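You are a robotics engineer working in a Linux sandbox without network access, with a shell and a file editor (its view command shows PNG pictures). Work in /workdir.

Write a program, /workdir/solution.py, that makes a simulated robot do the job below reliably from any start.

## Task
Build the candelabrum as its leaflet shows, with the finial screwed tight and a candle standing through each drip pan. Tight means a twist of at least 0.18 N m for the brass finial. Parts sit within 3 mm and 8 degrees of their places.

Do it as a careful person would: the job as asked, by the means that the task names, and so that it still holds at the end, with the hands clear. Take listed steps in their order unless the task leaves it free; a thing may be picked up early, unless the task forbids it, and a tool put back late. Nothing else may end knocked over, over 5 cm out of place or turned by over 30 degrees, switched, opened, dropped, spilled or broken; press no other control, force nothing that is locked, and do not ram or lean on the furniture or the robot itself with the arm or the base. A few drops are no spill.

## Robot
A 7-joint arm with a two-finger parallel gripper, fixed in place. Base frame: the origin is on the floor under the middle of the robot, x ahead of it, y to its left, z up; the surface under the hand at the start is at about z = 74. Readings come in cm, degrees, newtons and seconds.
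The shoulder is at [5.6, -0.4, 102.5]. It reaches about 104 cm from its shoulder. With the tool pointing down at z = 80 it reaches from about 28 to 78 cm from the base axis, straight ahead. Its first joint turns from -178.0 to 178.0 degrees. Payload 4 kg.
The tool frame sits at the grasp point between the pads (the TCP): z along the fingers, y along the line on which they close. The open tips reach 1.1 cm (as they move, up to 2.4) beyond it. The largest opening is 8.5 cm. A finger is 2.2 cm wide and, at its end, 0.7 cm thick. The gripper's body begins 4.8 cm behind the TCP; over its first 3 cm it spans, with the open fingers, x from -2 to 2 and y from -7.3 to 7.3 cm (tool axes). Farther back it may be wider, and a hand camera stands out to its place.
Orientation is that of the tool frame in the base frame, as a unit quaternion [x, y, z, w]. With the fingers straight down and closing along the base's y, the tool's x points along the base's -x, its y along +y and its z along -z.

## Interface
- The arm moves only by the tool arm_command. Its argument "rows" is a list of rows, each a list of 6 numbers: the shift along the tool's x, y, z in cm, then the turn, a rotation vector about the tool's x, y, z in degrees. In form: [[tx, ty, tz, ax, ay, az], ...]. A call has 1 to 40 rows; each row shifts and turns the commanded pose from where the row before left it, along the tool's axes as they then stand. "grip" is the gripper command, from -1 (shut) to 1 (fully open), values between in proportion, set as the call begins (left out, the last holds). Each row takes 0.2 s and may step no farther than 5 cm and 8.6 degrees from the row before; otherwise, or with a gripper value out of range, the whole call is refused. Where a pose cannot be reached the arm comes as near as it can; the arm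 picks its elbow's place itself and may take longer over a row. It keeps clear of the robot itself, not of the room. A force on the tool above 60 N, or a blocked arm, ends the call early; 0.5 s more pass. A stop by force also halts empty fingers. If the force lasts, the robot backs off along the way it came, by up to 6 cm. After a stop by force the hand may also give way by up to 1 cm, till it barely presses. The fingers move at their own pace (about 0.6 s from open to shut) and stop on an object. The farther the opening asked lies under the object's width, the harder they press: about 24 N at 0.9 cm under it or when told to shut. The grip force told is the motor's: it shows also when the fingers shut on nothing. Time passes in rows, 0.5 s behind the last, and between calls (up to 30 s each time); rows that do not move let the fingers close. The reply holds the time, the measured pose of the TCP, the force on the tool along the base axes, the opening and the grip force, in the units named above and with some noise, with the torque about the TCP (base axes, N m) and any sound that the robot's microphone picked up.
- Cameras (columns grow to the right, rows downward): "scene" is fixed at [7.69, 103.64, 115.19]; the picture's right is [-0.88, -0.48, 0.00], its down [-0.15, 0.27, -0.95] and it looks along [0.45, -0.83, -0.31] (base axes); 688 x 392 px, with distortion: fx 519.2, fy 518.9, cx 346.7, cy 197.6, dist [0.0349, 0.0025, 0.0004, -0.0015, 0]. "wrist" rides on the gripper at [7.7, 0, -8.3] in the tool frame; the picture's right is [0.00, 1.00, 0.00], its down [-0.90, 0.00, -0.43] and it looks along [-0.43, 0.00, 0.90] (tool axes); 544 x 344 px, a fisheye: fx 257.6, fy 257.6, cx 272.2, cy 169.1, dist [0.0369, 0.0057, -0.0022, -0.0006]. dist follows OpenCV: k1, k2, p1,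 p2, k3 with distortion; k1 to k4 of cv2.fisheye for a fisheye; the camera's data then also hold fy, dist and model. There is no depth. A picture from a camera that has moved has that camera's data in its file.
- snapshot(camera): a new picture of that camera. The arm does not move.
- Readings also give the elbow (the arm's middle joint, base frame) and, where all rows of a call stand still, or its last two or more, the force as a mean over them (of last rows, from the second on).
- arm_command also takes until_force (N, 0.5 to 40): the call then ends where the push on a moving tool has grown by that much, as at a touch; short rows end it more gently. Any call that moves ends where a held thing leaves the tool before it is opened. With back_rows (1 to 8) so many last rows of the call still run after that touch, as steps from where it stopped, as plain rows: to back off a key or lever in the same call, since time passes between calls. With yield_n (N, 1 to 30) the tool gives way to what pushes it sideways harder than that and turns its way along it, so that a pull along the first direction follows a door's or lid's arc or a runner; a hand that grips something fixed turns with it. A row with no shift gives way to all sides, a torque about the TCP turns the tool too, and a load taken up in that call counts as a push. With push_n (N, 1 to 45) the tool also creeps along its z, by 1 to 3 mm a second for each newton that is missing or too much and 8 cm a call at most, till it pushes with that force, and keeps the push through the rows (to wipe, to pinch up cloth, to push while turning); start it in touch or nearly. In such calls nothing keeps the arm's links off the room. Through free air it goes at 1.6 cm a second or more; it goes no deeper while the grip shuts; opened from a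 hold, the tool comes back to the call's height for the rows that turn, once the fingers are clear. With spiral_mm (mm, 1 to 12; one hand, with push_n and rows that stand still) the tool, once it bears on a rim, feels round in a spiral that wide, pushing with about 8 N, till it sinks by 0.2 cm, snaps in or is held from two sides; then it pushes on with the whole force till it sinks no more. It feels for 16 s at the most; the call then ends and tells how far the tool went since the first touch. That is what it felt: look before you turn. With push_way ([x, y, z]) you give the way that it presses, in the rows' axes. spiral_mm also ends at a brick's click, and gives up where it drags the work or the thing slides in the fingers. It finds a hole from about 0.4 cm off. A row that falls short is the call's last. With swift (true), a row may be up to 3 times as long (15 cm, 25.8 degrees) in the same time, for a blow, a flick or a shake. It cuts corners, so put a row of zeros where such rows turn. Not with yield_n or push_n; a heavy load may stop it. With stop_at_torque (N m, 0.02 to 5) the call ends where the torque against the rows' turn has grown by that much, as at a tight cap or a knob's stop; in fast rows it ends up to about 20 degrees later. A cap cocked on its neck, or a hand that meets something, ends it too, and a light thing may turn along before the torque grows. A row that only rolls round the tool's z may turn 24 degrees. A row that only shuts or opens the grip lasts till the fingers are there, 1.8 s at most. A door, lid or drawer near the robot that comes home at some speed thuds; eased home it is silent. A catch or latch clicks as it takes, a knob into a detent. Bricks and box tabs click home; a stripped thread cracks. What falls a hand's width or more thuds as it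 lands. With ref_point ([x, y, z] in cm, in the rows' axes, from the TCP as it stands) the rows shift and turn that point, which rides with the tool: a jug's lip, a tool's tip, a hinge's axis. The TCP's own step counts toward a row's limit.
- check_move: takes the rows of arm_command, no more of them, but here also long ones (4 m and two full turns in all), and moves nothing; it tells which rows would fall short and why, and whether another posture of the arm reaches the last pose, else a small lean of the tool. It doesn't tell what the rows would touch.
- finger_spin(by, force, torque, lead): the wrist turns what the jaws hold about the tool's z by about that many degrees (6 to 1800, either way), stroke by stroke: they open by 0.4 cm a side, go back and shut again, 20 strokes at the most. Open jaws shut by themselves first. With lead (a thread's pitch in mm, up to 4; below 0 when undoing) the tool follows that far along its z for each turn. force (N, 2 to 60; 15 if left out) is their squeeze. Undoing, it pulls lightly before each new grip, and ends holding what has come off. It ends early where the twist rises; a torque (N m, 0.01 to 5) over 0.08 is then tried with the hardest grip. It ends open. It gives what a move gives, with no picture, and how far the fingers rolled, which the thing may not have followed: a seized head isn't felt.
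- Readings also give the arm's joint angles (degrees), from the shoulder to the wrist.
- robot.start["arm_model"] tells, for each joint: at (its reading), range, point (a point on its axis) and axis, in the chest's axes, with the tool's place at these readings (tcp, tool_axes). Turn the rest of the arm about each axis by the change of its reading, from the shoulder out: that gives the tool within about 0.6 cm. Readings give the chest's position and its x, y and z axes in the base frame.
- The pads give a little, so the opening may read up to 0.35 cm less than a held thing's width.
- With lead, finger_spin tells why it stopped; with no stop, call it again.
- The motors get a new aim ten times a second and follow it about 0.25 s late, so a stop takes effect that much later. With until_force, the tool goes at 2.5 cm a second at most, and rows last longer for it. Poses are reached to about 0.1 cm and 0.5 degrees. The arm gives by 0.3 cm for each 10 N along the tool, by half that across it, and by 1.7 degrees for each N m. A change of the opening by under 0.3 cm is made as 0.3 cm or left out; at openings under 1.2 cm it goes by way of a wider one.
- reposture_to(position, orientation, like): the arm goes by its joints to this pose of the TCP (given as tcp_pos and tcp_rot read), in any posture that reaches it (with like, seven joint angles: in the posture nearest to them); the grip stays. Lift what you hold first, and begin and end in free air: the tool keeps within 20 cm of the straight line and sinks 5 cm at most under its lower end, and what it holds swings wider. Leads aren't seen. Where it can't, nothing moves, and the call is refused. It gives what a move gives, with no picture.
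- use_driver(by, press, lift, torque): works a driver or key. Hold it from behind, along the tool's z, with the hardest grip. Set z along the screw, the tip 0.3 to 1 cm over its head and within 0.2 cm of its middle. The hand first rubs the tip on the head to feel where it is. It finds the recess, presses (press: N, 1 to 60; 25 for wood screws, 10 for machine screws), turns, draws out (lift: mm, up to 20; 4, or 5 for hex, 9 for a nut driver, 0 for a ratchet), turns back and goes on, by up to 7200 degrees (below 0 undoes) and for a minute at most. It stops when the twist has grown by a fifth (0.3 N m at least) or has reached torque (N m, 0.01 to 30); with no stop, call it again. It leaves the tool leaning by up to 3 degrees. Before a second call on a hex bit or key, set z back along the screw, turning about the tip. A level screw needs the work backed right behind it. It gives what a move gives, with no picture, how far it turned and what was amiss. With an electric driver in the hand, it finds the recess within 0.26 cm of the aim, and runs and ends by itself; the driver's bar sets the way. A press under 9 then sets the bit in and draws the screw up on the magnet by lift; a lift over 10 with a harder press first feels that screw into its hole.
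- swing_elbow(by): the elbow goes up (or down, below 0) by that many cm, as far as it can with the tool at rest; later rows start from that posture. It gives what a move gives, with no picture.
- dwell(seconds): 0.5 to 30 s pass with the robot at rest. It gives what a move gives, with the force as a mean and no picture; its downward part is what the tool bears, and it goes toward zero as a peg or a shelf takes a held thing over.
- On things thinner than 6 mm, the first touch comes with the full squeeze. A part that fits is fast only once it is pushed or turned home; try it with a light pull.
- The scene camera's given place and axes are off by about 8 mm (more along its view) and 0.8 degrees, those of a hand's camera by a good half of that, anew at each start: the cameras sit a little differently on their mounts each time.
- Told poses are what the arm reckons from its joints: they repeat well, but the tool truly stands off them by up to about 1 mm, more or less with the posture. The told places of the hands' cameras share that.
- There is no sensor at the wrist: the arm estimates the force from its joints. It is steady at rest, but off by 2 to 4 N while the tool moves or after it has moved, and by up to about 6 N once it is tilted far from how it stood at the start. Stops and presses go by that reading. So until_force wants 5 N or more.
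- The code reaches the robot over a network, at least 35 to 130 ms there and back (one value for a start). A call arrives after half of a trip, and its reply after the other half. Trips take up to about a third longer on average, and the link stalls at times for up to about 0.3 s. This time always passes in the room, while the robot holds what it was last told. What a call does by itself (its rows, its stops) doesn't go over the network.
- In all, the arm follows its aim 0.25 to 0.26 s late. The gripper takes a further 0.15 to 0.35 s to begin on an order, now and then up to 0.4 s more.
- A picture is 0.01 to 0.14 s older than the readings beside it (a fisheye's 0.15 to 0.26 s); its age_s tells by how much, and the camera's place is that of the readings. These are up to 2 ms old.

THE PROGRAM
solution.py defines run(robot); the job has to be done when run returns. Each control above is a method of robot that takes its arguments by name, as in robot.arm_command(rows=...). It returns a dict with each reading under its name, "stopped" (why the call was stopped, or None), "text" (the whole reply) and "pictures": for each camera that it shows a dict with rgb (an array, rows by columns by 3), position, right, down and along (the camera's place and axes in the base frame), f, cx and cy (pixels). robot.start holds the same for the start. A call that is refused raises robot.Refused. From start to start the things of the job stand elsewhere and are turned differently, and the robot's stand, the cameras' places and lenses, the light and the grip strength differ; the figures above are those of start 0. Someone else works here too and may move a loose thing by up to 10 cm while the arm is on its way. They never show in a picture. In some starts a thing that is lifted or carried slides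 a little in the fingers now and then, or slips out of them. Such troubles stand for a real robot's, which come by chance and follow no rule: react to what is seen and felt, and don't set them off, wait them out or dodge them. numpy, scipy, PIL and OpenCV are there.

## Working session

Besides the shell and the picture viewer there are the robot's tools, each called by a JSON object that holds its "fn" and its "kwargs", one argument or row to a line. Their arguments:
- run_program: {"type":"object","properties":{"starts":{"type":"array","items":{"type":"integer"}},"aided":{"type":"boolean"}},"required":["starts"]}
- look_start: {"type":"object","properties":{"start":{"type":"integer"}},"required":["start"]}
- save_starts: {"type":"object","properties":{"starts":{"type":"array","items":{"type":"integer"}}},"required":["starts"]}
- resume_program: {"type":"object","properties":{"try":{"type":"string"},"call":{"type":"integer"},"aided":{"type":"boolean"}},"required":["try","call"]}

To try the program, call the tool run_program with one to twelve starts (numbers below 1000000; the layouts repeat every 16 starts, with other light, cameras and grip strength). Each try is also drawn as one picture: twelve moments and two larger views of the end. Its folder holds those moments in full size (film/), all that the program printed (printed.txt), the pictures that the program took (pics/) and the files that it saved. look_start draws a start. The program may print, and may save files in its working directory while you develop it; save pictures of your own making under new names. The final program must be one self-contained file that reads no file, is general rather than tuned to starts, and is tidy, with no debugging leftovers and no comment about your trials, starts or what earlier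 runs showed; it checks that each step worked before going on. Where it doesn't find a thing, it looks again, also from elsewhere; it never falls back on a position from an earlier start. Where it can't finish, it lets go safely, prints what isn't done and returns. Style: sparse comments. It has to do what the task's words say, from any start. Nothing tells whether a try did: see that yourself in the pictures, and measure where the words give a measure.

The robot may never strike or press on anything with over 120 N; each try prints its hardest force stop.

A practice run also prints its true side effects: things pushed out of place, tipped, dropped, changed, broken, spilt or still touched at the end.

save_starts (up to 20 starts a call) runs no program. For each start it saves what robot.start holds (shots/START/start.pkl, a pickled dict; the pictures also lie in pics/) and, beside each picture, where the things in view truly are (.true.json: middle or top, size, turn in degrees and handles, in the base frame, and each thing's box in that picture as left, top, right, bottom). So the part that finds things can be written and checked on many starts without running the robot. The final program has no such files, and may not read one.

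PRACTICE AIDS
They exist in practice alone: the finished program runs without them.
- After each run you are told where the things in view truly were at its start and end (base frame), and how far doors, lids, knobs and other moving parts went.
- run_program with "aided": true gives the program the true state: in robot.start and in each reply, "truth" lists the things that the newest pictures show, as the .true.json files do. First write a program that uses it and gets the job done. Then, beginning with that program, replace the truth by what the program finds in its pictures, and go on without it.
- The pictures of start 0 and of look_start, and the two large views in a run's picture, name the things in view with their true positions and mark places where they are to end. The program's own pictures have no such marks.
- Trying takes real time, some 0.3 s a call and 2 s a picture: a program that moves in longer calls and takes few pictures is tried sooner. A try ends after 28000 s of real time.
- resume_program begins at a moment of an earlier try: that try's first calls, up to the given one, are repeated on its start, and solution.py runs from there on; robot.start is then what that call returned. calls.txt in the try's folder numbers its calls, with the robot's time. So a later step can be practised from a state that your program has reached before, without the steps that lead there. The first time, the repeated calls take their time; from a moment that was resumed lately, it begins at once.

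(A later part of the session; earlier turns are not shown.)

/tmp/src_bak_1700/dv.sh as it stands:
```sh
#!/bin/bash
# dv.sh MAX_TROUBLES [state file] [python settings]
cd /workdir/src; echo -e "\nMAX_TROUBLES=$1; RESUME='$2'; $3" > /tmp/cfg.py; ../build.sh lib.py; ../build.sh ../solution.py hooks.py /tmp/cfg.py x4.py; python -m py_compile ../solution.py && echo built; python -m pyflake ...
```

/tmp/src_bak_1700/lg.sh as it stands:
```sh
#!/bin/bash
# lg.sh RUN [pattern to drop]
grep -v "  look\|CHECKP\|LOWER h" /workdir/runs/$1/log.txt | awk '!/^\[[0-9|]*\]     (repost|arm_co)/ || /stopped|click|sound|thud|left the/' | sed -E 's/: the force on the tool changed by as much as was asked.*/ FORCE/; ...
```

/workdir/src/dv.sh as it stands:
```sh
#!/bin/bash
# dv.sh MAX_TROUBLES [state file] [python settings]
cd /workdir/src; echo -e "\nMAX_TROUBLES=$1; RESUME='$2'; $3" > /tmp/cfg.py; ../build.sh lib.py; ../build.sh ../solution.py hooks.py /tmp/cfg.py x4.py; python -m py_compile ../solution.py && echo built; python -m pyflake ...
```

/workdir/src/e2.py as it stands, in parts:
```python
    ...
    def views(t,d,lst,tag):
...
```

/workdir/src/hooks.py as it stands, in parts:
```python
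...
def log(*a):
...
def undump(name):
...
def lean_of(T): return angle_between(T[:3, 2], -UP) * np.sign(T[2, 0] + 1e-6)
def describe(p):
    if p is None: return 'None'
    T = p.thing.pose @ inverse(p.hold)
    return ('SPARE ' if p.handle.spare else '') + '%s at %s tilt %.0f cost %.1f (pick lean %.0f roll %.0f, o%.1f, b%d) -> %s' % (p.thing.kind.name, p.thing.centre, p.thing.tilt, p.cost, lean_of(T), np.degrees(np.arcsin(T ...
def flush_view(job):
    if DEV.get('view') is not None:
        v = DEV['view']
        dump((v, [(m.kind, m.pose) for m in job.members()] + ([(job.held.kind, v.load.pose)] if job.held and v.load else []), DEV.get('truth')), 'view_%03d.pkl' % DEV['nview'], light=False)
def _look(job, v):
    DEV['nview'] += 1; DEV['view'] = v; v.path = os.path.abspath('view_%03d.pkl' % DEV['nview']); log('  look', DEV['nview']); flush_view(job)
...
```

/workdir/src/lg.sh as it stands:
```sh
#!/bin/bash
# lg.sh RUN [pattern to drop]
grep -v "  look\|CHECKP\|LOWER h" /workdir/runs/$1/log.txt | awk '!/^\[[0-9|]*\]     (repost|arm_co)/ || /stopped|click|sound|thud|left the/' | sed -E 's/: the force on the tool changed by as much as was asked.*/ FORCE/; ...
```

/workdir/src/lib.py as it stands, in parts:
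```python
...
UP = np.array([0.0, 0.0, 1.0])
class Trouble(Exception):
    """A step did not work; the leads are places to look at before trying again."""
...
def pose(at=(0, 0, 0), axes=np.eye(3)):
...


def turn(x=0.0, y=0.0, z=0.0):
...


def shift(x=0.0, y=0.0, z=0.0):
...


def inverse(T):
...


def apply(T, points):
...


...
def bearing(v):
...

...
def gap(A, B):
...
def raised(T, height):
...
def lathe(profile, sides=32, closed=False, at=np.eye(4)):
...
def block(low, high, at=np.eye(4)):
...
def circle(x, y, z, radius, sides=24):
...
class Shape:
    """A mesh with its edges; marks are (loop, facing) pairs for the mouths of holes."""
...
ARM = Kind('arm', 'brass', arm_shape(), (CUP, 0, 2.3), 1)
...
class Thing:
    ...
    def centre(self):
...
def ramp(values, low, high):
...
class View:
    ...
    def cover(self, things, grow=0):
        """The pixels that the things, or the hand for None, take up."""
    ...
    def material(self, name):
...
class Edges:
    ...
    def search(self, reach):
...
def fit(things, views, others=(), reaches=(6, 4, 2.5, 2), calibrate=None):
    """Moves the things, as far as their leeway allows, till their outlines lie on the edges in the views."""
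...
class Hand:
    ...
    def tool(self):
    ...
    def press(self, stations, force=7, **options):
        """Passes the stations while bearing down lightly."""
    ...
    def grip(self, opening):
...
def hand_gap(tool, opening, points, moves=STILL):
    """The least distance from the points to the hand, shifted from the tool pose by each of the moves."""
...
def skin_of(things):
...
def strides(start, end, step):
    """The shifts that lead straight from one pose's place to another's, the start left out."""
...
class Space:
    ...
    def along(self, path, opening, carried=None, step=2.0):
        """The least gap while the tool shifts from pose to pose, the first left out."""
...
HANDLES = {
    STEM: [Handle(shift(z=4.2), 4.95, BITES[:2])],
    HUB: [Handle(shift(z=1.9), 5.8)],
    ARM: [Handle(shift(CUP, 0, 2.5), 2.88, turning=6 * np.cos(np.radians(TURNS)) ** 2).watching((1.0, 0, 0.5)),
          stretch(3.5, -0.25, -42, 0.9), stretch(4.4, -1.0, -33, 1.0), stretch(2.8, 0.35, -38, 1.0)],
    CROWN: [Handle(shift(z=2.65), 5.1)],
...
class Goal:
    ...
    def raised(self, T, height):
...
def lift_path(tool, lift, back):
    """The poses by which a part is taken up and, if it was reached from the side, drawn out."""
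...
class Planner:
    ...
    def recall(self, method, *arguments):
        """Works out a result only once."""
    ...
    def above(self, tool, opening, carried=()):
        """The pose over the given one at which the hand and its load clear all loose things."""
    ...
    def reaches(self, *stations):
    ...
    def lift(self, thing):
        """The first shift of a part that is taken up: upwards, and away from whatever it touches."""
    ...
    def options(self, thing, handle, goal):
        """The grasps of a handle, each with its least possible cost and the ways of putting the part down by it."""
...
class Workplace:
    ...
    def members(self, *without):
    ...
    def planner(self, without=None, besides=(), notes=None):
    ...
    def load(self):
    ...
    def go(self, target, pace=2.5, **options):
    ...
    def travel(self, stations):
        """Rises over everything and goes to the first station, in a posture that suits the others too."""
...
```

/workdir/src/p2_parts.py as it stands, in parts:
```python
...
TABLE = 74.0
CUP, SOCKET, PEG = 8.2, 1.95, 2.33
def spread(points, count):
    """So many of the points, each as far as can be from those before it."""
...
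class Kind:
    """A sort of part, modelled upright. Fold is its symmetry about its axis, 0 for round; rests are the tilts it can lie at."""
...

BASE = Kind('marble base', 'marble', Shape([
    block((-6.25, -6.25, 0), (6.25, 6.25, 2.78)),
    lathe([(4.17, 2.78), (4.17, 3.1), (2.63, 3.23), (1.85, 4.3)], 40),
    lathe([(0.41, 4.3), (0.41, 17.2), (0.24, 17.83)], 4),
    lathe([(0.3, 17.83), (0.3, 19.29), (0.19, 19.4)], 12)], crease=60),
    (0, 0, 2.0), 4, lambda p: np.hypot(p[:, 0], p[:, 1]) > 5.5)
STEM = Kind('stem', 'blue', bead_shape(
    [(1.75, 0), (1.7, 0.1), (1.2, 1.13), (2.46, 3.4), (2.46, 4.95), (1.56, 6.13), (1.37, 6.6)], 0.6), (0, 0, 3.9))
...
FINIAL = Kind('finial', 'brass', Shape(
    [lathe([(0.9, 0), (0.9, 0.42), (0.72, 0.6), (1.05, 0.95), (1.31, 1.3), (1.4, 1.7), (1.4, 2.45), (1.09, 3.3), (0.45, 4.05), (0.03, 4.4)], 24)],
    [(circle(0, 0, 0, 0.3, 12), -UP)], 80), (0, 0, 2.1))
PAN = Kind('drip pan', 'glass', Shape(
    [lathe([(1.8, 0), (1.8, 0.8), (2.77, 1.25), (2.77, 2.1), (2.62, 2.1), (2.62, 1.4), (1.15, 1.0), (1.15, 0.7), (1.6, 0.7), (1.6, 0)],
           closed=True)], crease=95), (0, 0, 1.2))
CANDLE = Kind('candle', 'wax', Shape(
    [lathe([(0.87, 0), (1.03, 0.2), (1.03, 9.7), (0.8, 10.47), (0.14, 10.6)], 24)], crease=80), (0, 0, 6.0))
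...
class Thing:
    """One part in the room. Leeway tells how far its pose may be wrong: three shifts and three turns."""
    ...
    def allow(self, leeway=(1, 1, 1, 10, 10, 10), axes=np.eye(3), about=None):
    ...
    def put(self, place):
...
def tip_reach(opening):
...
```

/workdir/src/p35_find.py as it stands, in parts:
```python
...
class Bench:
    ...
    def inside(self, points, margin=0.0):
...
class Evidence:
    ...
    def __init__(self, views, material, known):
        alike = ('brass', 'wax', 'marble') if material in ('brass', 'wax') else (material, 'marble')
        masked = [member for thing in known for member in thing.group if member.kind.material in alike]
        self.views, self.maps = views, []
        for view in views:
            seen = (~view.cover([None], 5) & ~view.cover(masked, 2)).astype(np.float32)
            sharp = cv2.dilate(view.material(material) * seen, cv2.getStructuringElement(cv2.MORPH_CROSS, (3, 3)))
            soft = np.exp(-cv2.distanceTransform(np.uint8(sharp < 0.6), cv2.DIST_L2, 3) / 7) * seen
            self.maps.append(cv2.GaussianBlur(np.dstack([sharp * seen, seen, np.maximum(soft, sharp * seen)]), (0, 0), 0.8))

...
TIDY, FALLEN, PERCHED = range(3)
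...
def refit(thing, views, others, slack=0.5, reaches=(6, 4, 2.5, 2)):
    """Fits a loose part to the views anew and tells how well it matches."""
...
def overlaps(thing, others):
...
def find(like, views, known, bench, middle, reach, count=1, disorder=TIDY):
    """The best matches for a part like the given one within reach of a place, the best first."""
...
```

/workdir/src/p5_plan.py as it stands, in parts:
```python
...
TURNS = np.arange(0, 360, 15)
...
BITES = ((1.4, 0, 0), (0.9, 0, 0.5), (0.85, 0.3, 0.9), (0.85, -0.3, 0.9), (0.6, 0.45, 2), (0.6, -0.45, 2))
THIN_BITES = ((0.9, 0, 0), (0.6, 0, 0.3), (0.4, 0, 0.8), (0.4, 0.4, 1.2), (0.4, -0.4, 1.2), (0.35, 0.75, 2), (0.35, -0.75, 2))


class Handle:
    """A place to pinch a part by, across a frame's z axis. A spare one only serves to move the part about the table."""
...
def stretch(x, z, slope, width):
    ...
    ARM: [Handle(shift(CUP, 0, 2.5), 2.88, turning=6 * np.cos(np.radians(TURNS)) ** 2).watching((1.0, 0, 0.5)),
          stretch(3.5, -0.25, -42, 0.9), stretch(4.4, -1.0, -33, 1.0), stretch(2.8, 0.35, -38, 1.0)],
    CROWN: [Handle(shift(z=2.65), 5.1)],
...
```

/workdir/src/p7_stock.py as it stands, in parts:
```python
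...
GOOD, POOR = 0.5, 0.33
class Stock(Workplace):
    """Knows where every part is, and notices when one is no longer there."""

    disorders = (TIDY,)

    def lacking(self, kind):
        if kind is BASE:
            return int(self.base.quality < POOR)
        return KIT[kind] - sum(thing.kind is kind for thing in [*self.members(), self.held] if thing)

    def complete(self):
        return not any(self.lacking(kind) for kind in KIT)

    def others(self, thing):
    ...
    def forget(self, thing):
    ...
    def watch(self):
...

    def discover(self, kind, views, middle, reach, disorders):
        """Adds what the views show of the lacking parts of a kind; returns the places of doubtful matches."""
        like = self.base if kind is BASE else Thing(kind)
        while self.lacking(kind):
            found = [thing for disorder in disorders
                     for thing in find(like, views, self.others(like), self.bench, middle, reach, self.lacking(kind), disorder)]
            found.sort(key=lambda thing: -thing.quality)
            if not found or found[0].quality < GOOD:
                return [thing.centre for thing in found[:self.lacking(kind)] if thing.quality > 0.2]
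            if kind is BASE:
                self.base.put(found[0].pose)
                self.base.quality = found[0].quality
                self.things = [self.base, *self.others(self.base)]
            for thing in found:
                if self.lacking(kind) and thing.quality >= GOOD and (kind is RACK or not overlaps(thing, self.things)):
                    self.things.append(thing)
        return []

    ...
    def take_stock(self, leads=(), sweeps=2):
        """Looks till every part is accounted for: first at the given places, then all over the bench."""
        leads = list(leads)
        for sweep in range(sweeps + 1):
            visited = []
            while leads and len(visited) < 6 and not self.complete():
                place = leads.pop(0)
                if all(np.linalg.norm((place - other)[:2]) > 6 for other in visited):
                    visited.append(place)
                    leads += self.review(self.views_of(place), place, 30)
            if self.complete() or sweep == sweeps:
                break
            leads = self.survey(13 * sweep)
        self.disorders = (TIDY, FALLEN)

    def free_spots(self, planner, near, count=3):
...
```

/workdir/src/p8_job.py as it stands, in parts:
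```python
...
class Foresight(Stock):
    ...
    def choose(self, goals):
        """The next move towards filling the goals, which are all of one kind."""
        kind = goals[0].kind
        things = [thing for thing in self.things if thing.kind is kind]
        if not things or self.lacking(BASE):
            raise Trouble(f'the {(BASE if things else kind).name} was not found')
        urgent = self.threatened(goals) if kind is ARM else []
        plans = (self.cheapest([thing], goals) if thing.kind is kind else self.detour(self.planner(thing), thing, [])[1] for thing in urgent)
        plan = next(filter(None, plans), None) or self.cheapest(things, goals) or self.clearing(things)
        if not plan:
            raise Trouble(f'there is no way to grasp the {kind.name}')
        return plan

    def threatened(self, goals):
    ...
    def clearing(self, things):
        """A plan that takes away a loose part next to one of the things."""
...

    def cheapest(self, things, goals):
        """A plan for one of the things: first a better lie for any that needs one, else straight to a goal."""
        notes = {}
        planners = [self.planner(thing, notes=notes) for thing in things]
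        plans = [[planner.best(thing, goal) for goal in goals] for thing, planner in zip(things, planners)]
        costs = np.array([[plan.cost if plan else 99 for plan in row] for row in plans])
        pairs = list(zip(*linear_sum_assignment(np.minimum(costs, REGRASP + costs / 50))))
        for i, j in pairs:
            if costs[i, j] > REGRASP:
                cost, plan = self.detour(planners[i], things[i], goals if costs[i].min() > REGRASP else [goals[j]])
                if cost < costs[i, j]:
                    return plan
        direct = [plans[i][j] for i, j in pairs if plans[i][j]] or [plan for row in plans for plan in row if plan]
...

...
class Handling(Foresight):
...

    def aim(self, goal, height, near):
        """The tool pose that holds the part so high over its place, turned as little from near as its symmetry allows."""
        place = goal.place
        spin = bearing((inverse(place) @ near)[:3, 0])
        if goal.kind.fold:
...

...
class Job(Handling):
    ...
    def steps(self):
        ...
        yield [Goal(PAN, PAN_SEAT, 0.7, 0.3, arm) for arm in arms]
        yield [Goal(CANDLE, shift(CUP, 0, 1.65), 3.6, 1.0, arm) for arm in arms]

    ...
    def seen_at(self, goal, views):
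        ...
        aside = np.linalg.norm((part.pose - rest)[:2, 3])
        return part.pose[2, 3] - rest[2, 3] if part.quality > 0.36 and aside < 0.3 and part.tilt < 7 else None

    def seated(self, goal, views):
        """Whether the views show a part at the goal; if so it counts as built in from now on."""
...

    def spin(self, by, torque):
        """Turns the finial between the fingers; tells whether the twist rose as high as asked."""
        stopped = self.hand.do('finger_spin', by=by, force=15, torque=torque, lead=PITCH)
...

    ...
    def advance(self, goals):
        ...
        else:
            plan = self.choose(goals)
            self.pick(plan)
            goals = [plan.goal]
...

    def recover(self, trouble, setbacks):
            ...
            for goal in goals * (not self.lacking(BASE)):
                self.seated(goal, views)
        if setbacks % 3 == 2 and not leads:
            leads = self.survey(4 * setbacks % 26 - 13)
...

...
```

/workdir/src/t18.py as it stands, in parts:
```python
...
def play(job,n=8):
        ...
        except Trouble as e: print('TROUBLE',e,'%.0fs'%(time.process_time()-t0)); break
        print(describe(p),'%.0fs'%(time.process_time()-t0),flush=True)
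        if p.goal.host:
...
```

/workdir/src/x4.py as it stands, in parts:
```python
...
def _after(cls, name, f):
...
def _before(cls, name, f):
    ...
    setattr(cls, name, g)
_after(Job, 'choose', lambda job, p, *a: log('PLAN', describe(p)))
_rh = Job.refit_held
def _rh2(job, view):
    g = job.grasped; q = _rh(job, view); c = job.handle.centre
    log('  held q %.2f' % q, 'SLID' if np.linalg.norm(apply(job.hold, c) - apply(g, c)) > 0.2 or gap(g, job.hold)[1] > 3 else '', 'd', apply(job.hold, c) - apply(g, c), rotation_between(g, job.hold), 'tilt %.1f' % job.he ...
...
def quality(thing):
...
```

```bash
cd /workdir/src; grep -n "look" ../runs/015_start8/log.txt | tail -32 | head -3; grep -n "look\|PLAN\|TROUBLE" ../runs/015_start2/log.txt | tail -25 | cut -c1-150; grep -n "look\|PLAN\|TROUBLE" ../runs/015_start8/log.txt | sed -n 1,22p | cut -c1-100 | tr '\n' ' '
```

```text
230:[239|50]   look 58
233:[243|50]   look 59
242:[250|54]   look 60
405:[347|55]   look 70
407:[350|55]   look 71
409:[353|55]   look 72
411:[356|55]   look 73
413:[359|55]   look 74
415:[362|55]   look 75
417:[365|55]   look 76
419:[368|55]   look 77
421:[371|55]   look 78
423:[374|55]   look 79
426:[374|59] TROUBLE there is no way to grasp the arm []
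429:[374|61] TROUBLE there is no way to grasp the arm []
432:[374|63] TROUBLE there is no way to grasp the arm []
435:[377|63]   look 80
437:[380|63]   look 81
439:[383|63]   look 82
441:[386|63]   look 83
443:[389|64]   look 84
445:[392|64]   look 85
447:[395|64]   look 86
449:[398|64]   look 87
451:[401|64]   look 88
453:[404|64]   look 89
456:[404|67] TROUBLE there is no way to grasp the arm []
468:    if DEV['troubles'] > MAX_TROUBLES: raise SystemExit
1:[0|1] TROUBLE nothing has been seen yet [] 5:[4|1]   look 1 7:[7|1]   look 2 9:[10|1]   look 3 11:[13|1]   look 4 13:[16|1]   look 5 15:[19|1]   look 6 17:[22|1]   look 7 19:[25|1]   look 8 21:[28|1]   look 9 23:[31|1]   look 10 26:[35|2]   look 11 29:[39|2]   look 12 32:[43|2]   look 13 34:[46|16]   look 14 37:[50|16]   look 15 40:[54|16]   look 16 44:[58|17]   look 17 46:[61|17]   look 18 48:[64|17]   look 19 50:[67|17]   look 20 52:[70|17]   look 21 
```

```bash
cd /workdir/src; cat > top.py <<'E'
# top view: python top.py state.pkl x y half [state2 ...]
import sys
exec(compile(open('/workdir/src/lib.py').read()+open('/workdir/src/hooks.py').read(),'lib','exec'))
def top(job,x,y,half,size=600):
    im=np.full((size,size,3),255,np.uint8); s=size/2/half
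    P=lambda p:(int(size/2-(p[1]-y)*s),int(size/2-(p[0]-x)*s))
    pts=[(p,None) for p in job.bench.clutter]+[(p,t.kind) for t in job.members() for p in apply(t.pose,t.kind.skin)]
    for p,k in sorted(pts,key=lambda a:a[0][2]):
        c=cv2.applyColorMap(np.uint8([[np.clip((p[2]-74)*10,0,255)]]),cv2.COLORMAP_JET)[0,0].tolist()
        cv2.circle(im,P(p),2 if k else 4,c,-1 if k else 1)
    return im
if __name__=='__main__':
    a=sys.argv[1:]; ims=[]
    while a:
        ims.append(top(undump(a[0])[0],*map(float,a[1:4]))); a=a[4:]
    cv2.imwrite('/workdir/v/a.png',np.hstack(ims)); print('ok')
E
python top.py ../runs/015_start8/state_403.pkl 56 24 20 ../runs/015_start2/state_278.pkl 72 0 20
```

```text
ok
```

View /workdir/v/a.png

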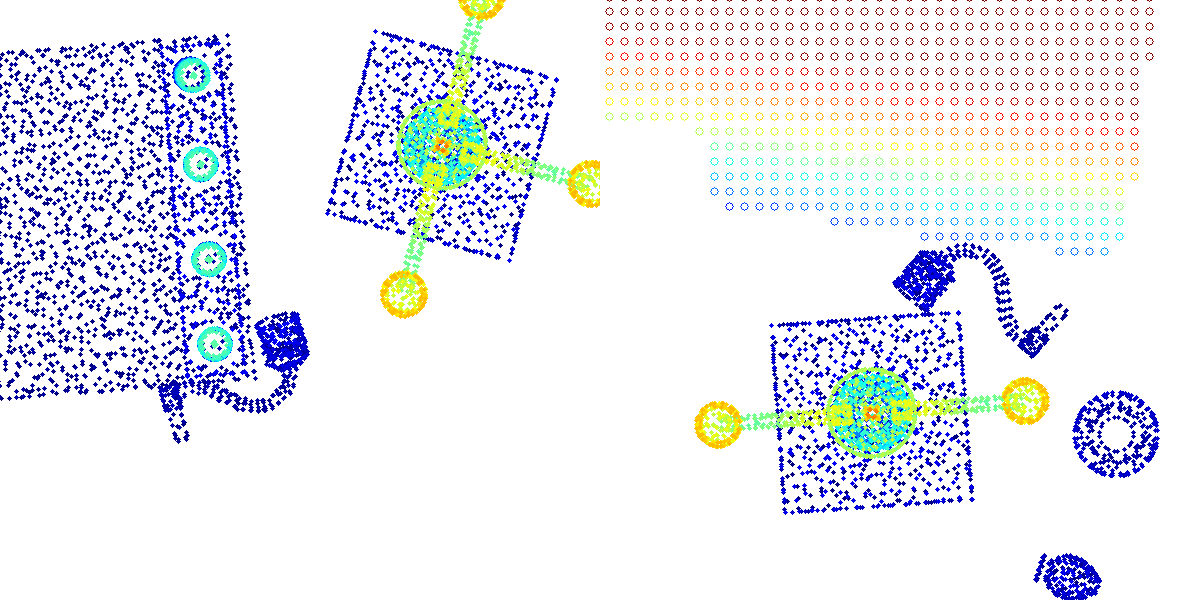

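```bash
cd /workdir/src; W=150 ./lg.sh 015_start8 | grep "PLAN\|TROUBLE\|GONE\|STOCK"; python t18.py ../runs/015_start8/state_85.pkl 0 v | grep "arm\|base\|rack"; python - <<'E'
exec(open('/workdir/src/lib.py').read())
print(ARM.balance, np.linalg.det(ARM.shape.corners).sum()/6)
E
```

```text
[0|1] TROUBLE nothing has been seen yet []
[85|20] STOCK lacking []
[85|22] PLAN stem at [53.21 1.44 77.9 ] tilt 0 cost 1.5 (pick lean 50 roll 0, o1.6, b5) -> GOAL
[116|25] PLAN hub at [44.71 3.62 75.6 ] tilt 0 cost 2.0 (pick lean 30 roll -0, o1.6, b5) -> GOAL
[124|26] GONE [array([44.71, 3.62, 75.6 ])]
[124|26] TROUBLE something is no longer where it was [array([44.71, 3.62, 75.6 ])]
[135|28] STOCK lacking []
[135|30] PLAN hub at [44.74 3.61 75.6 ] tilt 0 cost 2.0 (pick lean 30 roll 0, o1.6, b5) -> GOAL
[142|31] GONE [array([44.74, 3.61, 75.6 ])]
[142|31] TROUBLE something is no longer where it was [array([44.74, 3.61, 75.6 ])]
[153|32] STOCK lacking []
[153|35] PLAN hub at [44.74 3.62 75.6 ] tilt 0 cost 2.0 (pick lean 30 roll 0, o1.6, b5) -> GOAL
[160|35] GONE [array([44.74, 3.62, 75.6 ])]
[160|35] TROUBLE something is no longer where it was [array([44.74, 3.62, 75.6 ])]
[171|36] STOCK lacking []
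[171|38] PLAN hub at [44.73 3.59 75.6 ] tilt 0 cost 2.0 (pick lean 30 roll 0, o1.6, b5) -> GOAL
[178|38] GONE [array([44.73, 3.59, 75.6 ])]
[178|38] TROUBLE something is no longer where it was [array([44.73, 3.59, 75.6 ])]
[189|40] STOCK lacking []
[189|42] PLAN hub at [44.72 3.6 75.59] tilt 0 cost 2.0 (pick lean 30 roll 0, o1.6, b5) -> GOAL
[196|42] GONE [array([44.72, 3.6 , 75.59])]
[196|42] TROUBLE something is no longer where it was [array([44.72, 3.6 , 75.59])]
[207|44] STOCK lacking []
[207|46] PLAN hub at [44.74 3.6 75.6 ] tilt 0 cost 2.0 (pick lean 30 roll 0, o1.6, b5) -> GOAL
[214|46] GONE [array([44.74, 3.6 , 75.6 ])]
[214|46] TROUBLE something is no longer where it was [array([44.74, 3.6 , 75.6 ])]
[225|48] STOCK lacking []
[225|50] PLAN hub at [44.74 3.61 75.6 ] tilt 0 cost 2.0 (pick lean 30 roll 0, o1.6, b5) -> GOAL
[232|50] GONE [array([44.74, 3.61, 75.6 ])]
[232|50] TROUBLE something is no longer where it was [array([44.74, 3.61, 75.6 ])]
[243|51] STOCK lacking []
[243|53] PLAN hub at [44.74 3.6 75.6 ] tilt 0 cost 2.0 (pick lean 30 roll 0, o1.6, b5) -> GOAL
[250|54] GONE [array([44.74, 3.6 , 75.6 ])]
[250|54] TROUBLE something is no longer where it was [array([44.74, 3.6 , 75.6 ])]
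[261|55] STOCK lacking []
[261|58] PLAN hub at [44.73 3.6 75.6 ] tilt 0 cost 2.0 (pick lean 30 roll 0, o1.6, b5) -> GOAL
[298|64] PLAN arm at [54.08 35.9 78.72] tilt 4 cost 2.8 (pick lean 29 roll -4, o1.6, b5) -> GOAL
[332|69] PLAN arm at [66.36 41.38 78.7 ] tilt 5 cost 2.3 (pick lean 17 roll -3, o1.6, b5) -> GOAL
[366|74] PLAN arm at [45.58 35.13 75.51] tilt 85 cost 4.6 (pick lean -35 roll -0, o1.6, b5) -> GOAL
[403|80] PLAN SPARE candle at [53.05 29.67 81.22] tilt 0 cost 4.4 (pick lean 90 roll 0, o1.6, b5) -> park [40.28 -3.35 75.02] tilt 90
[418|81] TROUBLE there is no place to put the candle down []
[418|81] STOCK lacking []
[418|82] TROUBLE there is no place to put the candle down []
 if DEV['troubles'] > MAX_TROUBLES: raise SystemExit
marble base [66.44 14.55 76.  ] 0 q 0.79
rack [61.36 38.43 74.98] 0 q 0.76
arm [45.58 35.13 75.51] 85 q 0.72
arm [66.36 41.38 78.7 ] 5 q 0.67
arm [54.08 35.9  78.72] 4 q 0.61
arm [53.19 25.14 75.58] 75 q 0.70
[ 5.69114571e+00 -4.00799068e-17  8.31315891e-01] 18.16746190455038
```

```bash
cd /workdir/src; python - <<'E'
s=open('p5_plan.py').read()
s=s.replace("""          stretch(3.5, -0.25, -42, 0.9), stretch(4.4, -1.0, -33, 1.0), stretch(2.8, 0.35, -38, 1.0)],""",
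"""          stretch(3.5, -0.25, -42, 0.9), stretch(4.4, -1.0, -33, 1.0), stretch(2.8, 0.35, -38, 1.0), stretch(5.5, -1.4, -8, 1.1),
          Handle(shift(z=-1.3), 0.85, THIN_BITES[:3], turning=np.where(TURNS % 90, np.inf, 1.0), spare=True)],""")
open('p5_plan.py','w').write(s)
E
./dv.sh 12 "" ""; python t18.py ../runs/015_start8/state_403.pkl 4;  python t18.py ../runs/015_start2/state_278.pkl 5; python t18.py ../runs/015_start8/state_298.pkl 6
```

```text
built
SPARE candle at [53.05 29.67 81.22] tilt 0 cost 4.4 (pick lean 90 roll 0, o1.6, b5) -> park [40.28 -3.35 75.02] tilt 90 7s
candle at [58.71 30.06 81.21] tilt 0 cost 4.6 (pick lean 50 roll 0, o1.6, b5) -> park [44.17 57.3  75.02] tilt 90 7s
TROUBLE there is no way to grasp the arm 3s
arm at [24.04 38.08 75.67] tilt 69 cost 1.8 (pick lean -29 roll -0, o1.6, b5) -> GOAL 4s
TROUBLE there is no way to grasp the arm 4s
arm at [54.08 35.9  78.72] tilt 4 cost 3.5 (pick lean -29 roll 4, o1.6, b5) -> GOAL 8s
arm at [66.36 41.38 78.7 ] tilt 5 cost 3.4 (pick lean -39 roll -4, o1.6, b5) -> GOAL 6s
arm at [45.58 35.13 75.51] tilt 85 cost 4.6 (pick lean -35 roll -0, o1.6, b5) -> GOAL 4s
SPARE candle at [53.05 29.67 81.22] tilt 0 cost 4.4 (pick lean 90 roll 0, o1.6, b5) -> park [40.28 -3.35 75.02] tilt 90 7s
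candle at [59.04 30.15 81.21] tilt 0 cost 4.6 (pick lean 50 roll 0, o1.6, b5) -> park [44.17 57.3  75.02] tilt 90 7s
TROUBLE there is no way to grasp the arm 3s
```

```bash
cd /workdir/src; cat > t19.py <<'E'
import sys,time
exec(compile(open('/workdir/src/lib.py').read()+open('/workdir/src/hooks.py').read(),'lib','exec'))
def why(self, thing, width, tool):
    own = skin_of([thing])
    for opening, extra, least in ((width + 1.6, 0, 0.6), (width + 0.9, 1, 0.3)):
        room = hand_gap(tool, opening, self.space.points)
        o=hand_gap(tool, opening, own, -np.outer((0, 1.5, 3), tool[:3, 2]))
        if room > least and o > 0.2: break
    else: return 'room' if room<=least else 'own'
    carried = apply(inverse(tool), own[::2]); r='way_in'
    for back in (5.0, 11.0, 17.0):
        before = tool @ shift(z=-back)
        way_in = self.space.along([tool, before], opening)
        if way_in < 0.3: break
        high = self.above(before, opening)
        way_in = min(way_in, self.space.along([before, high], opening, step=3) - 0.5)
        if way_in < 0.3: r='rise'; continue
        out = lift_path(tool, self.recall(self.lift, thing), back)
        way_out = self.space.along([*out, self.above(out[-1], width, [carried])], width, carried, 4.1)
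        if way_out<=0.3: r='way_out'; continue
        if self.reaches(high, before, tool): return 'OK'
        r='reach'
    return r
job,_=undump(sys.argv[1]); at=np.array([float(sys.argv[2]),float(sys.argv[3])])
thing=min(job.things,key=lambda t:np.linalg.norm(t.centre[:2]-at)); pl=job.planner(thing)
print('lift',pl.lift(thing))
for h in HANDLES[thing.kind]:
    opts=sorted(pl.options(thing,h,None),key=cost_of); c=collections.Counter(); first=None
    for k,(least,cost,handle,grasps,a,_,_) in enumerate(opts):
        w=why(pl,thing,h.width,thing.pose@grasps[a]); c[w]+=1
        if w=='OK' and first is None: first=(k,least)
    print(h.centre,len(opts),dict(c),first)
E
python t19.py ../runs/015_start8/state_403.pkl 53 25; python t19.py ../runs/015_start2/state_278.pkl 73 -2
```

```text
lift [-0.87  0.44  2.5 ]
[8.2 0.  2.5] 139 {'room': 139} None
[ 3.5   0.   -0.25] 54 {'room': 54} None
[ 4.4  0.  -1. ] 25 {'room': 25} None
[2.8  0.   0.35] 121 {'room': 121} None
[ 5.5  0.  -1.4] 14 {'room': 14} None
[ 0.   0.  -1.3] 0 {} None
lift [0.  0.  2.5]
[8.2 0.  2.5] 78 {'room': 78} None
[ 3.5   0.   -0.25] 33 {'room': 33} None
[ 4.4  0.  -1. ] 28 {'room': 28} None
[2.8  0.   0.35] 42 {'room': 42} None
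[ 5.5  0.  -1.4] 36 {'room': 36} None
[ 0.   0.  -1.3] 0 {} None
```

```bash
cd /workdir/src; python - <<'E'
s=open('p5_plan.py').read()
s=s.replace("""THIN_BITES = ((0.9, 0, 0), (0.6, 0, 0.3), (0.4, 0, 0.8), (0.4, 0.4, 1.2), (0.4, -0.4, 1.2), (0.35, 0.75, 2), (0.35, -0.75, 2))
""","""THIN_BITES = ((0.9, 0, 0), (0.6, 0, 0.3), (0.35, 0, 0.8), (0.35, 0.4, 1.2), (0.35, -0.4, 1.2), (0.25, 0.8, 2.5), (0.25, -0.8, 2.5))
FLAT_BITES = ((0.35, 0, 0), (0.1, 0, 0.5), (0.1, 0.5, 1), (0.1, -0.5, 1), (0.05, 0.9, 2), (0.05, -0.9, 2))
""")
s=s.replace("THIN_BITES[:3], turning","FLAT_BITES, turning")
open('p5_plan.py','w').write(s)
E
./dv.sh 12 "" ""; python t19.py ../runs/015_start8/state_403.pkl 53 25; python t19.py ../runs/015_start2/state_278.pkl 73 -2
```

```text
built
lift [-0.87  0.44  2.5 ]
[8.2 0.  2.5] 139 {'room': 139} None
[ 3.5   0.   -0.25] 94 {'room': 94} None
[ 4.4  0.  -1. ] 35 {'room': 35} None
[2.8  0.   0.35] 129 {'room': 129} None
[ 5.5  0.  -1.4] 30 {'room': 30} None
[ 0.   0.  -1.3] 38 {'room': 14, 'OK': 12, 'own': 10, 'reach': 2} (1, np.float64(2.5067026747686856))
lift [0.  0.  2.5]
[8.2 0.  2.5] 78 {'room': 78} None
[ 3.5   0.   -0.25] 53 {'room': 53} None
[ 4.4  0.  -1. ] 44 {'room': 44} None
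[2.8  0.   0.35] 67 {'room': 67} None
[ 5.5  0.  -1.4] 44 {'room': 44} None
[ 0.   0.  -1.3] 18 {'room': 18} None
```

```bash
cd /workdir/runs; grep -h "  seen" 015_start*/log.txt | python -c "
import sys,re,collections,numpy as np
d=collections.defaultdict(list)
for l in sys.stdin:
    m=re.search(r'seen (\D+?) (None|-?[\d.]+) \(q ([\d.]+) off \[(.*?)\] tilt ([\d.]+)\) \(q ([\d.]+)',l)
    if m: d[m[1]].append((m[2],float(m[3]),float(m[6]),np.hypot(*map(float,m[4].split()[:2])),float(m[5])))
for k,v in d.items():
    ok=[x for x in v if x[0]!='None']
    print(k,len(v),'q',np.round(np.percentile([max(x[1:3]) for x in ok],[0,10,50,100]),2),'aside max %.2f'%max(x[3] for x in ok),'tilt max',max(x[4] for x in ok),'h',min(float(x[0]) for x in ok),max(float(x[0]) for x in ok),'None:',[(x[1],x[2],round(float(x[3]),2),x[4]) for x in v if x[0]=='None'][:14])
"; W=170 ../src/lg.sh 015_start14 | grep -v "finger_\|held\|sight" | sed -n '/PUT candle/,$p' | head -70
```

```text
stem 8 q [0.74 0.75 0.78 0.83] aside max 0.04 tilt max 0.4 h -0.13 -0.05 None: []
hub 8 q [0.49 0.55 0.64 0.86] aside max 0.06 tilt max 0.4 h -0.14 -0.06 None: []
arm 36 q [0.58 0.62 0.73 0.83] aside max 0.09 tilt max 3.0 h -0.1 0.03 None: [(0.02, 0.02, 0.04, 2.0), (0.08, 0.08, 0.02, 2.1), (0.03, 0.04, 0.07, 2.0), (0.03, 0.04, 0.08, 2.0), (0.06, 0.06, 0.05, 2.1), (0.04, 0.02, 0.06, 2.1), (0.01, 0.01, 0.06, 2.2)]
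crown 5 q [0.66 0.66 0.68 0.73] aside max 0.08 tilt max 0.5 h -0.11 -0.04 None: []
finial 21 q [0.54 0.56 0.62 0.76] aside max 0.08 tilt max 0.4 h -0.05 0.23 None: []
drip pan 33 q [0.52 0.61 0.69 0.89] aside max 0.16 tilt max 2.3 h -0.18 0.0 None: [(0.07, 0.08, 0.03, 2.0), (0.06, 0.08, 0.03, 2.0)]
candle 32 q [0.43 0.66 0.71 0.85] aside max 0.10 tilt max 2.4 h -0.05 0.05 None: [(0.02, 0.02, 0.01, 1.9)]
[597|87] PUT candle [61.65 21.88 89.56] lean 9
[597|87] INJECT (array([-0.18, -0.24, 0. ]), array([0., 0., 0.]))
[610|88] arm_co {'rows': 24, 'until_force': 7} t1163 [61.34 22. 99.35] F [0.7 2.6 2.2] M [ 0.45 -0.02 0.1 ] o 2.06 g 22.6 stopped in row 19 FORCE
[610|88] LOWERED h -0.03
[616|89] seen candle 0.02 (q 0.69 off [ 0.02 -0.01 0.02] tilt 1.7) (q 0.63 off [0.03 0.01 0.62] tilt 2.5)
[616|89] SEATED candle
[616|89] PLAN candle at [63.69 37.58 81.2 ] tilt 0 cost 0.2 (pick lean 10 roll 0, o1.6, b5) -> GOAL
[630|89] PICKED moved [0.05 0.04 0.03] open 2.06
[630|89] PUT candle [60.75 1.5 89.55] lean 10
[630|89] INJECT (array([-0.03, -0.3 , 0. ]), array([0., 0., 0.]))
[643|91] arm_co {'rows': 22, 'until_force': 7} t1210 [60.55 0.95 99.3 ] F [2.1 1.9 1.2] M [0.56 0.15 0.21] o 2.06 g 23.1 stopped in row 22 FORCE
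[643|91] LOWERED h -0.14
[649|91] seen candle 0.04 (q 0.71 off [-0.03 0.01 0.04] tilt 1.6) (q 0.57 off [-0. -0.01 0.64] tilt 2.3)
[649|91] SEATED candle
[649|92] PLAN candle at [57.93 39.27 81.22] tilt 0 cost 0.4 (pick lean 20 roll 0, o1.6, b5) -> GOAL
[663|92] PICKED moved [-0.02 -0.01 0.09] open 2.06
[663|92] PUT candle [71.35 11.13 89.57] lean 18
[663|92] INJECT (array([-0.24, 0.18, 0. ]), array([0., 0., 0.]))
[676|94] arm_co {'rows': 22, 'until_force': 7} t1255 [71.14 11.51 99.38] F [ 2.9 -2.1 1.7] M [0.21 0.19 0.21] o 2.06 g 22.8 stopped in row 22 FORCE
[676|94] LOWERED h -0.08
[682|94] seen candle 0.00 (q 0.69 off [0.01 0. 0. ] tilt 2.1) (q 0.53 off [ 0.02 -0. 0.63] tilt 2.6)
[682|94] SEATED candle
[682|95] PLAN candle at [52.19 41. 81.2 ] tilt 0 cost 0.0 (pick lean 0 roll 0, o1.6, b5) -> GOAL
[697|95] PICKED moved [-0.04 -0. 0.06] open 2.06
[697|95] PUT candle [50.85 12.18 89.53] lean -2
[697|95] INJECT (array([-0.3 , -0.01, 0. ]), array([0., 0., 0.]))
[709|97] arm_co {'rows': 8, 'until_force': 9} t1304 [ 50.17 12.43 101.84] F [ 0.3 -0.3 2.4] M [ 0.03 -0.12 0.24] o 2.06 g 22.5 stopped in row 8 FORCE
[710|97] arm_co {'rows': 10, 'until_force': 7} t1306 [ 50.17 12.43 101.8 ] F [0.1 0.1 2.4] M [-0.03 -0.07 0.14] o 2.06 g 23.1 stopped in row 6 FORCE
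[710|97] LOWERED h 2.34
[710|97] COAX
[711|97] COAXED h 1.94
[712|97] arm_co {'rows': 3, 'until_force': 9} t1316 [ 50.25 12.43 101.43] F [-0.1 -0.8 4.1] M [0.19 0.02 0.12] o 2.06 g 22.9 stopped in row 3 FORCE
[712|97] LOWERED h 1.97
[712|97] COAX
[713|97] COAXED h 1.90
[714|97] arm_co {'rows': 3, 'until_force': 9} t1326 [ 50.26 12.42 101.41] F [ 0.2 -0.3 2.9] M [ 0.01 -0.11 0.06] o 2.06 g 22.7 stopped in row 3 FORCE
[714|97] LOWERED h 1.96
[727|101] arm_co {'rows': 24, 'until_force': 7} t1344 [ 49.27 12.78 101.46] F [ 1.5 -0.7 2. ] M [0.16 0.18 0.28] o 2.06 g 23.1 stopped in row 7 FORCE
[727|101] LOWERED h 1.01
[727|101] COAX
[728|101] COAXED h 0.90
[729|101] arm_co {'rows': 22, 'until_force': 7} t1355 [ 49.31 12.77 101.42] F [ 1.8 -0.8 3.5] M [0.24 0.24 0.16] o 2.06 g 22.9 stopped in row 9 FORCE
[729|101] LOWERED h 0.98
[735|102] seen candle -0.01 (q 0.42 off [-0.02 -0.01 -0.01] tilt 2.4) (q 0.43 off [-0.01 -0.03 0.72] tilt 2.3)
[735|102] SEATED candle
[746|104] seen drip pan -0.01 (q 0.52 off [-0.06 -0.03 -0.01] tilt 2.1) (q 0.46 off [-0.08 -0.05 0.66] tilt 2.3)
[746|104] SEATED drip pan
[746|105] seen drip pan -0.18 (q 0.66 off [-0.05 0.06 -0.18] tilt 1.3) (q 0.41 off [-0.02 0.03 0.65] tilt 1.9)
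[746|105] SEATED drip pan
[746|107] seen drip pan -0.08 (q 0.71 off [-0.02 -0.06 -0.08] tilt 1.7) (q 0.38 off [-0.02 -0.03 0.6 ] tilt 1.7)
[746|107] SEATED drip pan
[746|108] seen drip pan None (q 0.07 off [-0. -0.03 -0.05] tilt 2.0) (q 0.08 off [-0.05 -0.01 0.77] tilt 2.4)
[746|108] NOT SEATED drip pan
[746|110] seen candle 0.02 (q 0.73 off [-0.04 0.01 0.02] tilt 2.0) (q 0.57 off [-0.04 0. 0.7 ] tilt 2.0)
[746|110] SEATED candle
[746|111] seen candle 0.02 (q 0.67 off [-0.01 0.02 0.02] tilt 1.9) (q 0.59 off [-0.01 0.02 0.7 ] tilt 1.8)
[746|111] SEATED candle
[746|112] seen candle -0.01 (q 0.85 off [ 0.01 -0.02 -0.01] tilt 1.7) (q 0.69 off [ 0.01 -0.01 0.69] tilt 1.9)
[746|112] SEATED candle
[746|114] seen candle None (q 0.02 off [0.01 0. 0. ] tilt 1.9) (q 0.02 off [ 0.01 -0. 0.7 ] tilt 2.0)
[746|114] NOT SEATED candle
[746|114] TROUBLE the finished piece does not look right [array([50.86, 12.42, 90.97]), array([50.91, 12.42, 89.53])]
[757|116] seen drip pan None (q 0.06 off [-0. -0.03 -0.02] tilt 2.0) (q 0.08 off [-0.06 -0.02 0.77] tilt 2.4)
[757|116] NOT SEATED drip pan
[823|133] SURVEY 0
[855|141] REFUSED reposture_to it found no way there; nothing moved
[855|141] REFUSED reposture_to it found no way there; nothing moved
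[855|141] REFUSED reposture_to it found no way there; nothing moved
[856|141] REFUSED reposture_to it found no way there; nothing moved
[875|143] REFUSED reposture_to it found no way there; nothing moved
```

```bash
cd /workdir/src; python - <<'E'
def sub(f,a,b):
    s=open(f).read(); assert s.count(a)==1,(f,a,s.count(a)); open(f,'w').write(s.replace(a,b))
# base column for masking
sub('p2_parts.py',"""BASE = Kind('marble base', 'marble', Shape([
    block((-6.25, -6.25, 0), (6.25, 6.25, 2.78)),
    lathe([(4.17, 2.78), (4.17, 3.1), (2.63, 3.23), (1.85, 4.3)], 40),
    lathe([(0.41, 4.3), (0.41, 17.2), (0.24, 17.83)], 4),
    lathe([(0.3, 17.83), (0.3, 19.29), (0.19, 19.4)], 12)], crease=60),
    (0, 0, 2.0), 4, lambda p: np.hypot(p[:, 0], p[:, 1]) > 5.5)
""","""FLANGE_AND_ROD = [lathe([(4.17, 2.78), (4.17, 3.1), (2.63, 3.23), (1.85, 4.3)], 40),
                  lathe([(0.41, 4.3), (0.41, 17.2), (0.24, 17.83)], 4),
                  lathe([(0.3, 17.83), (0.3, 19.29), (0.19, 19.4)], 12)]
COLUMN = Kind('column', 'brass', Shape(FLANGE_AND_ROD), (0, 0, 4.0), 4)
BASE = Kind('marble base', 'marble', Shape([block((-6.25, -6.25, 0), (6.25, 6.25, 2.78)), *FLANGE_AND_ROD], crease=60),
            (0, 0, 2.0), 4, lambda p: np.hypot(p[:, 0], p[:, 1]) > 5.5)
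""")
sub('p35_find.py',"""        alike = ('brass', 'wax', 'marble') if material in ('brass', 'wax') else (material, 'marble')
        masked = [member for thing in known for member in thing.group if member.kind.material in alike]
        self.views, self.maps = views, []
        for view in views:
            seen = (~view.cover([None], 5) & ~view.cover(masked, 2)).astype(np.float32)
            sharp = cv2.dilate(view.material(material) * seen, cv2.getStructuringElement(cv2.MORPH_CROSS, (3, 3)))
""","""        alike = {'brass': ('brass', 'wax'), 'wax': ('brass', 'wax'), 'blue': ('blue',)}.get(material, (material, 'marble'))
        bases = [thing for thing in known if thing.kind is BASE]
        members = [member for thing in known for member in thing.group] + [Thing(COLUMN, base.pose) for base in bases]
        masked = [member for member in members if member.kind.material in alike]
        self.views, self.maps = views, []
        for view in views:
            seen = (~view.cover([None], 5) & ~view.cover(masked, 2)).astype(np.float32)
            likeness = view.material(material)
            if material == 'blue':
                likeness = np.where(view.cover(bases, 2), ramp(likeness, 0.75, 1), likeness)
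            sharp = cv2.dilate(likeness * seen, cv2.getStructuringElement(cv2.MORPH_CROSS, (3, 3)))
""")
sub('p7_stock.py',"""    disorders = (TIDY,)
""","""    disorders, backdrop = (TIDY,), np.zeros((0, 3))
""")
sub('p7_stock.py',"""    def discover(self, kind, views, middle, reach, disorders):
""","""    def plausible(self, thing):
        \"\"\"Whether a match rests on the table or on a known thing, and not amid what stood there from the first.\"\"\"
        own = skin_of([thing])
        support = min(abs(thing.bottom - TABLE), cKDTree(skin_of(self.members())).query(own)[0].min())
        amid = np.linalg.norm((self.backdrop - thing.centre)[:, :2], axis=1).min(initial=9) < 1
        return support < 0.8 and thing.bottom > TABLE - 0.8 and not amid

    def discover(self, kind, views, middle, reach, disorders):
""")
sub('p7_stock.py',"""                     for thing in find(like, views, self.others(like), self.bench, middle, reach, self.lacking(kind), disorder)]
""","""                     for thing in find(like, views, self.others(like), self.bench, middle, reach, self.lacking(kind), disorder)
                     if self.plausible(thing)]
""")
sub('p7_stock.py',"""        self.disorders = (TIDY, FALLEN)
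""","""        if self.complete() and FALLEN not in self.disorders:
            self.backdrop = self.bench.cells[ndimage.binary_erosion(self.bench.heights > 0, iterations=3)]
        self.disorders = (TIDY, FALLEN)
""")
sub('p8_job.py',"""        plan = next(filter(None, plans), None) or self.cheapest(things, goals) or self.clearing(things)
        if not plan:
            raise Trouble(f'there is no way to grasp the {kind.name}')
        return plan
""","""        return next(filter(None, plans), None) or self.cheapest(things, goals)
""")
sub('p8_job.py','''        """The next move towards filling the goals, which are all of one kind."""''','''        """The next move towards filling the goals, which are all of one kind; None if no such part can be grasped."""''')
sub('p8_job.py',"""    def cheapest(self, things, goals):
""","""    def dragging(self, thing):
        \"\"\"The pose in which the shut fingertips bear on a part, and the shift that draws it into the open; or None.\"\"\"
        planner, own = self.planner(thing), skin_of([thing])
        space, ground = planner.space, cKDTree(planner.space.points[:, :2])

        def rubbing(way):
            return (space.tree.query(own + way, distance_upper_bound=0.4)[0] < 1).sum()

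        ways = [way for length in (4, 8) for way in length * circle(0, 0, 0, 1, 16) if self.bench.inside(thing.centre + way, 5)
                and max(rubbing(t * way) for t in np.linspace(0.1, 1, 10)) <= rubbing(0) + 5]
        ways.sort(key=lambda way: -np.minimum(ground.query((own + way)[:, :2])[0], 8).mean())
        around = np.linalg.norm(own[:, None, :2] - own[:, :2], axis=-1) < 1.2
        tops = spread(own[(around * own[:, 2]).max(1) < own[:, 2] + 0.12], 7)
        options = [(abs(lean) / 15 + np.linalg.norm(top - apply(thing.pose, thing.kind.balance)) / 2,
                    pose(top) @ turn(z=yaw) @ turn(x=180) @ turn(y=lean) @ shift(np.sign(lean), 0, -tip_reach(0)))
                   for top in tops for yaw in range(0, 360, 20) for lean in (0, -20, 20, -40, 40)]
        tools = [tool for _, tool in sorted(options, key=cost_of) if all(gap(tool, tried)[0] > 1 for tried in self.shunned)
                 and space.along([tool, tool, planner.above(tool, 0)], 0) > 0.4 and planner.reaches(planner.above(tool, 0), tool)]
        for way, tool in itertools.product(ways[:12], tools):
            end = pose(way) @ tool
            if space.along([tool, end, planner.above(end, 0)], 0) > 0.4 and planner.reaches(tool, end):
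                return thing, tool, way
        return None

    def cheapest(self, things, goals):
""")
sub('p8_job.py',"""    def aim(self, goal, height, near):
""","""    def drag(self, thing, tool, way):
        hand = self.hand
        self.shunned.append(tool)
        self.travel([self.planner().above(tool, 0), tool, pose(way) @ tool])
        hand.grip(0)
        self.watch()
        self.go(raised(tool, 4))
        self.way_out = [raised(tool, 4)]
        self.go(raised(tool, 1), 0.4, until_force=9)
        hand.move(raised(tool, -0.8), 0.1, until_force=6)
        hand.press([pose(move) @ hand.tool for move in strides(tool, pose(way) @ tool, 0.4)])
        self.way_out = [raised(hand.tool, 4)]
        self.forget(thing)
        raise Trouble(f'the {thing.kind.name} lay too tight to be grasped', [thing.centre + way])

    def make_room(self, kind):
        \"\"\"Draws a part that cannot be grasped into the open, or else returns a plan that takes away a neighbour.\"\"\"
        things = [thing for thing in self.things if thing.kind is kind]
        plan = self.clearing(things) if len(self.shunned) > 2 else None
        move = None if plan else next(filter(None, map(self.dragging, things)), None)
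        if move:
            self.drag(*move)
        plan = plan or self.clearing(things)
        if not plan:
            for thing in things:
                self.forget(thing)
            raise Trouble(f'there is no way to grasp the {kind.name}', [thing.centre for thing in things])
        return plan

    def aim(self, goal, height, near):
""")
sub('p8_job.py',"plan = self.choose(goals)\n","plan = self.choose(goals) or self.make_room(goals[0].kind)\n")
sub('p8_job.py',"part.quality > 0.36 and","part.quality > 0.45 and")
sub('p8_job.py',"shift(CUP, 0, 1.65), 3.6, 1.0, arm","shift(CUP, 0, 1.65), 3.6, 0.8, arm")
sub('p8_job.py',"""    def spin(self, by, torque):
""","""    def astray(self, goal, views):
        \"\"\"Looks for a part that has come to rest over or just beside its place; if there is one, it counts as loose.\"\"\"
        asides = [0 * UP, *circle(0, 0, 0, 0.8, 6 * (goal.kind in (PAN, CANDLE, FINIAL)))]
        parts = [Thing(goal.kind, pose(aside + height * UP) @ goal.place) for height in np.arange(0.6, goal.slide + 0.2, 0.8) for aside in asides]
        for part in parts:
            fit([part.allow([0.3, 0.3, 0.3, 4, 4, 4])], views[:1], self.things)
            part.quality = quality(part)
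        for part in sorted(parts, key=lambda part: -part.quality)[:3]:
            if self.lacking(goal.kind) and refit(part, views, self.things, 0.3) > GOOD and not overlaps(part, self.things):
                above = [rider for rider in self.base.riders if rider.kind is CANDLE and gap(rider.pose, part.pose)[0] < 4]
                self.base.riders = [rider for rider in self.base.riders if rider not in above]
                self.things += [part, *above]

    def spin(self, by, torque):
""")
sub('p8_job.py',"""                self.seated(goal, views)
        if setbacks""","""                if not self.seated(goal, views):
                    self.astray(goal, views)
        if setbacks""")
sub('x4.py',"_after(Job, 'choose', lambda job, p, *a: log('PLAN', describe(p)))","""_after(Job, 'choose', lambda job, p, *a: log('PLAN', describe(p)))
_after(Job, 'make_room', lambda job, p, *a: log('PLAN CLEAR', describe(p)))
_before(Job, 'drag', lambda job, t, tool, way: log('DRAG', t.kind.name, t.centre, tool[:3, 3], 'lean %.0f' % lean_of(tool), way))
_after(Job, 'astray', lambda job, r, goal, views: log('ASTRAY', goal.kind.name, 'lacking', job.lacking(goal.kind)))""")
sub('t18.py',"        print(describe(p),","""        if p is None:
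            for t in job.things:
                if t.kind is goals[0].kind:
                    m=job.dragging(t); print('DRAG',t.centre,m and (m[1][:3,3],lean_of(m[1]),m[2]),'%.0fs'%(time.process_time()-t0))
                    if m: t.put(pose(m[2])@t.pose); break
            else: break
            continue
        print(describe(p),""")
E
./dv.sh 12 "" ""; python t18.py ../runs/015_start8/state_403.pkl 4;  python t18.py ../runs/015_start2/state_278.pkl 5
```

```text
built
SPARE arm at [53.19 25.14 75.58] tilt 75 cost 5.4 (pick lean -5 roll -1, o1.6, b5) -> park [49.39  0.03 74.61] tilt 85 14s
arm at [41.24 -2.26 75.53] tilt 85 cost 2.6 (pick lean -45 roll 0, o1.6, b5) -> park [49.41 -0.95 76.28] tilt 20 7s
arm at [41.21 -0.17 78.44] tilt 20 cost 0.1 (pick lean -10 roll 0, o1.6, b5) -> GOAL 0s
crown at [80.94  3.5  76.6 ] tilt 0 cost 1.1 (pick lean 20 roll 0, o1.6, b5) -> GOAL 0s
arm at [24.04 38.08 75.67] tilt 69 cost 1.8 (pick lean -29 roll -0, o1.6, b5) -> GOAL 3s
DRAG [73.36 -1.72 75.48] None 4s
```

```bash
cd /workdir/src; cat > /tmp/g.py <<'E'
import sys,time,inspect
src=open('/workdir/src/lib.py').read()
src=src.replace("        for way, tool in itertools.product(ways[:12], tools):","        print(len(ways),np.round(ways,1).tolist(),tops,len(tools),[round(space.hand(t,0),1) for _,t in options[::40]]); print([(t[:3,3].round(1).tolist(),round(lean_of(t)),round(bearing(t[:3,0]))) for t in tools])\n        for way, tool in itertools.product(ways[:12], tools):")
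exec(compile(src+open('/workdir/src/hooks.py').read(),'lib','exec'))
job,_=undump('/workdir/runs/015_start2/state_278.pkl')
t=min(job.things,key=lambda t:np.linalg.norm(t.centre[:2]-(73,-2)))
print(job.dragging(t))
E
python /tmp/g.py; cat ../shots/2/pics/*scene.true.json | python -c "
import json,sys
for t in json.load(sys.stdin):
    if not any(k in t['name'] for k in ('candle','pan','arm')): print(t)"
```

```text
1 [[-0.0, -4.0, 0.0]] [[ 72.58  -0.64  77.08]
 [ 71.52 -10.45  74.7 ]
 [ 74.97  -5.66  75.26]
 [ 68.29  -8.93  75.25]
 [ 71.37  -7.06  75.24]
 [ 74.38  -2.56  76.76]
 [ 73.67  -6.93  75.08]] 1 [0.0, 0.0, 0.0, 0.0, 0.0, 0.0, 0.0, 0.0, 0.0, 0.0, 0.0, 0.0, 0.0, 0.0, 0.0, 0.0]
[([72.6, -0.6, 79.6], 0, 120)]
NoneTraceback (most recent call last):
  File "<string>", line 4, in <module>
    if not any(k in t['name'] for k in ('candle','pan','arm')): print(t)
           ~~~^^^^^^^^^^^^^^^^^^^^^^^^^^^^^^^^^^^^^^^^^^^^^^^^
  File "<string>", line 4, in <genexpr>
    if not any(k in t['name'] for k in ('candle','pan','arm')): print(t)
                    ~^^^^^^^^
TypeError: string indices must be integers, not 'str'
```

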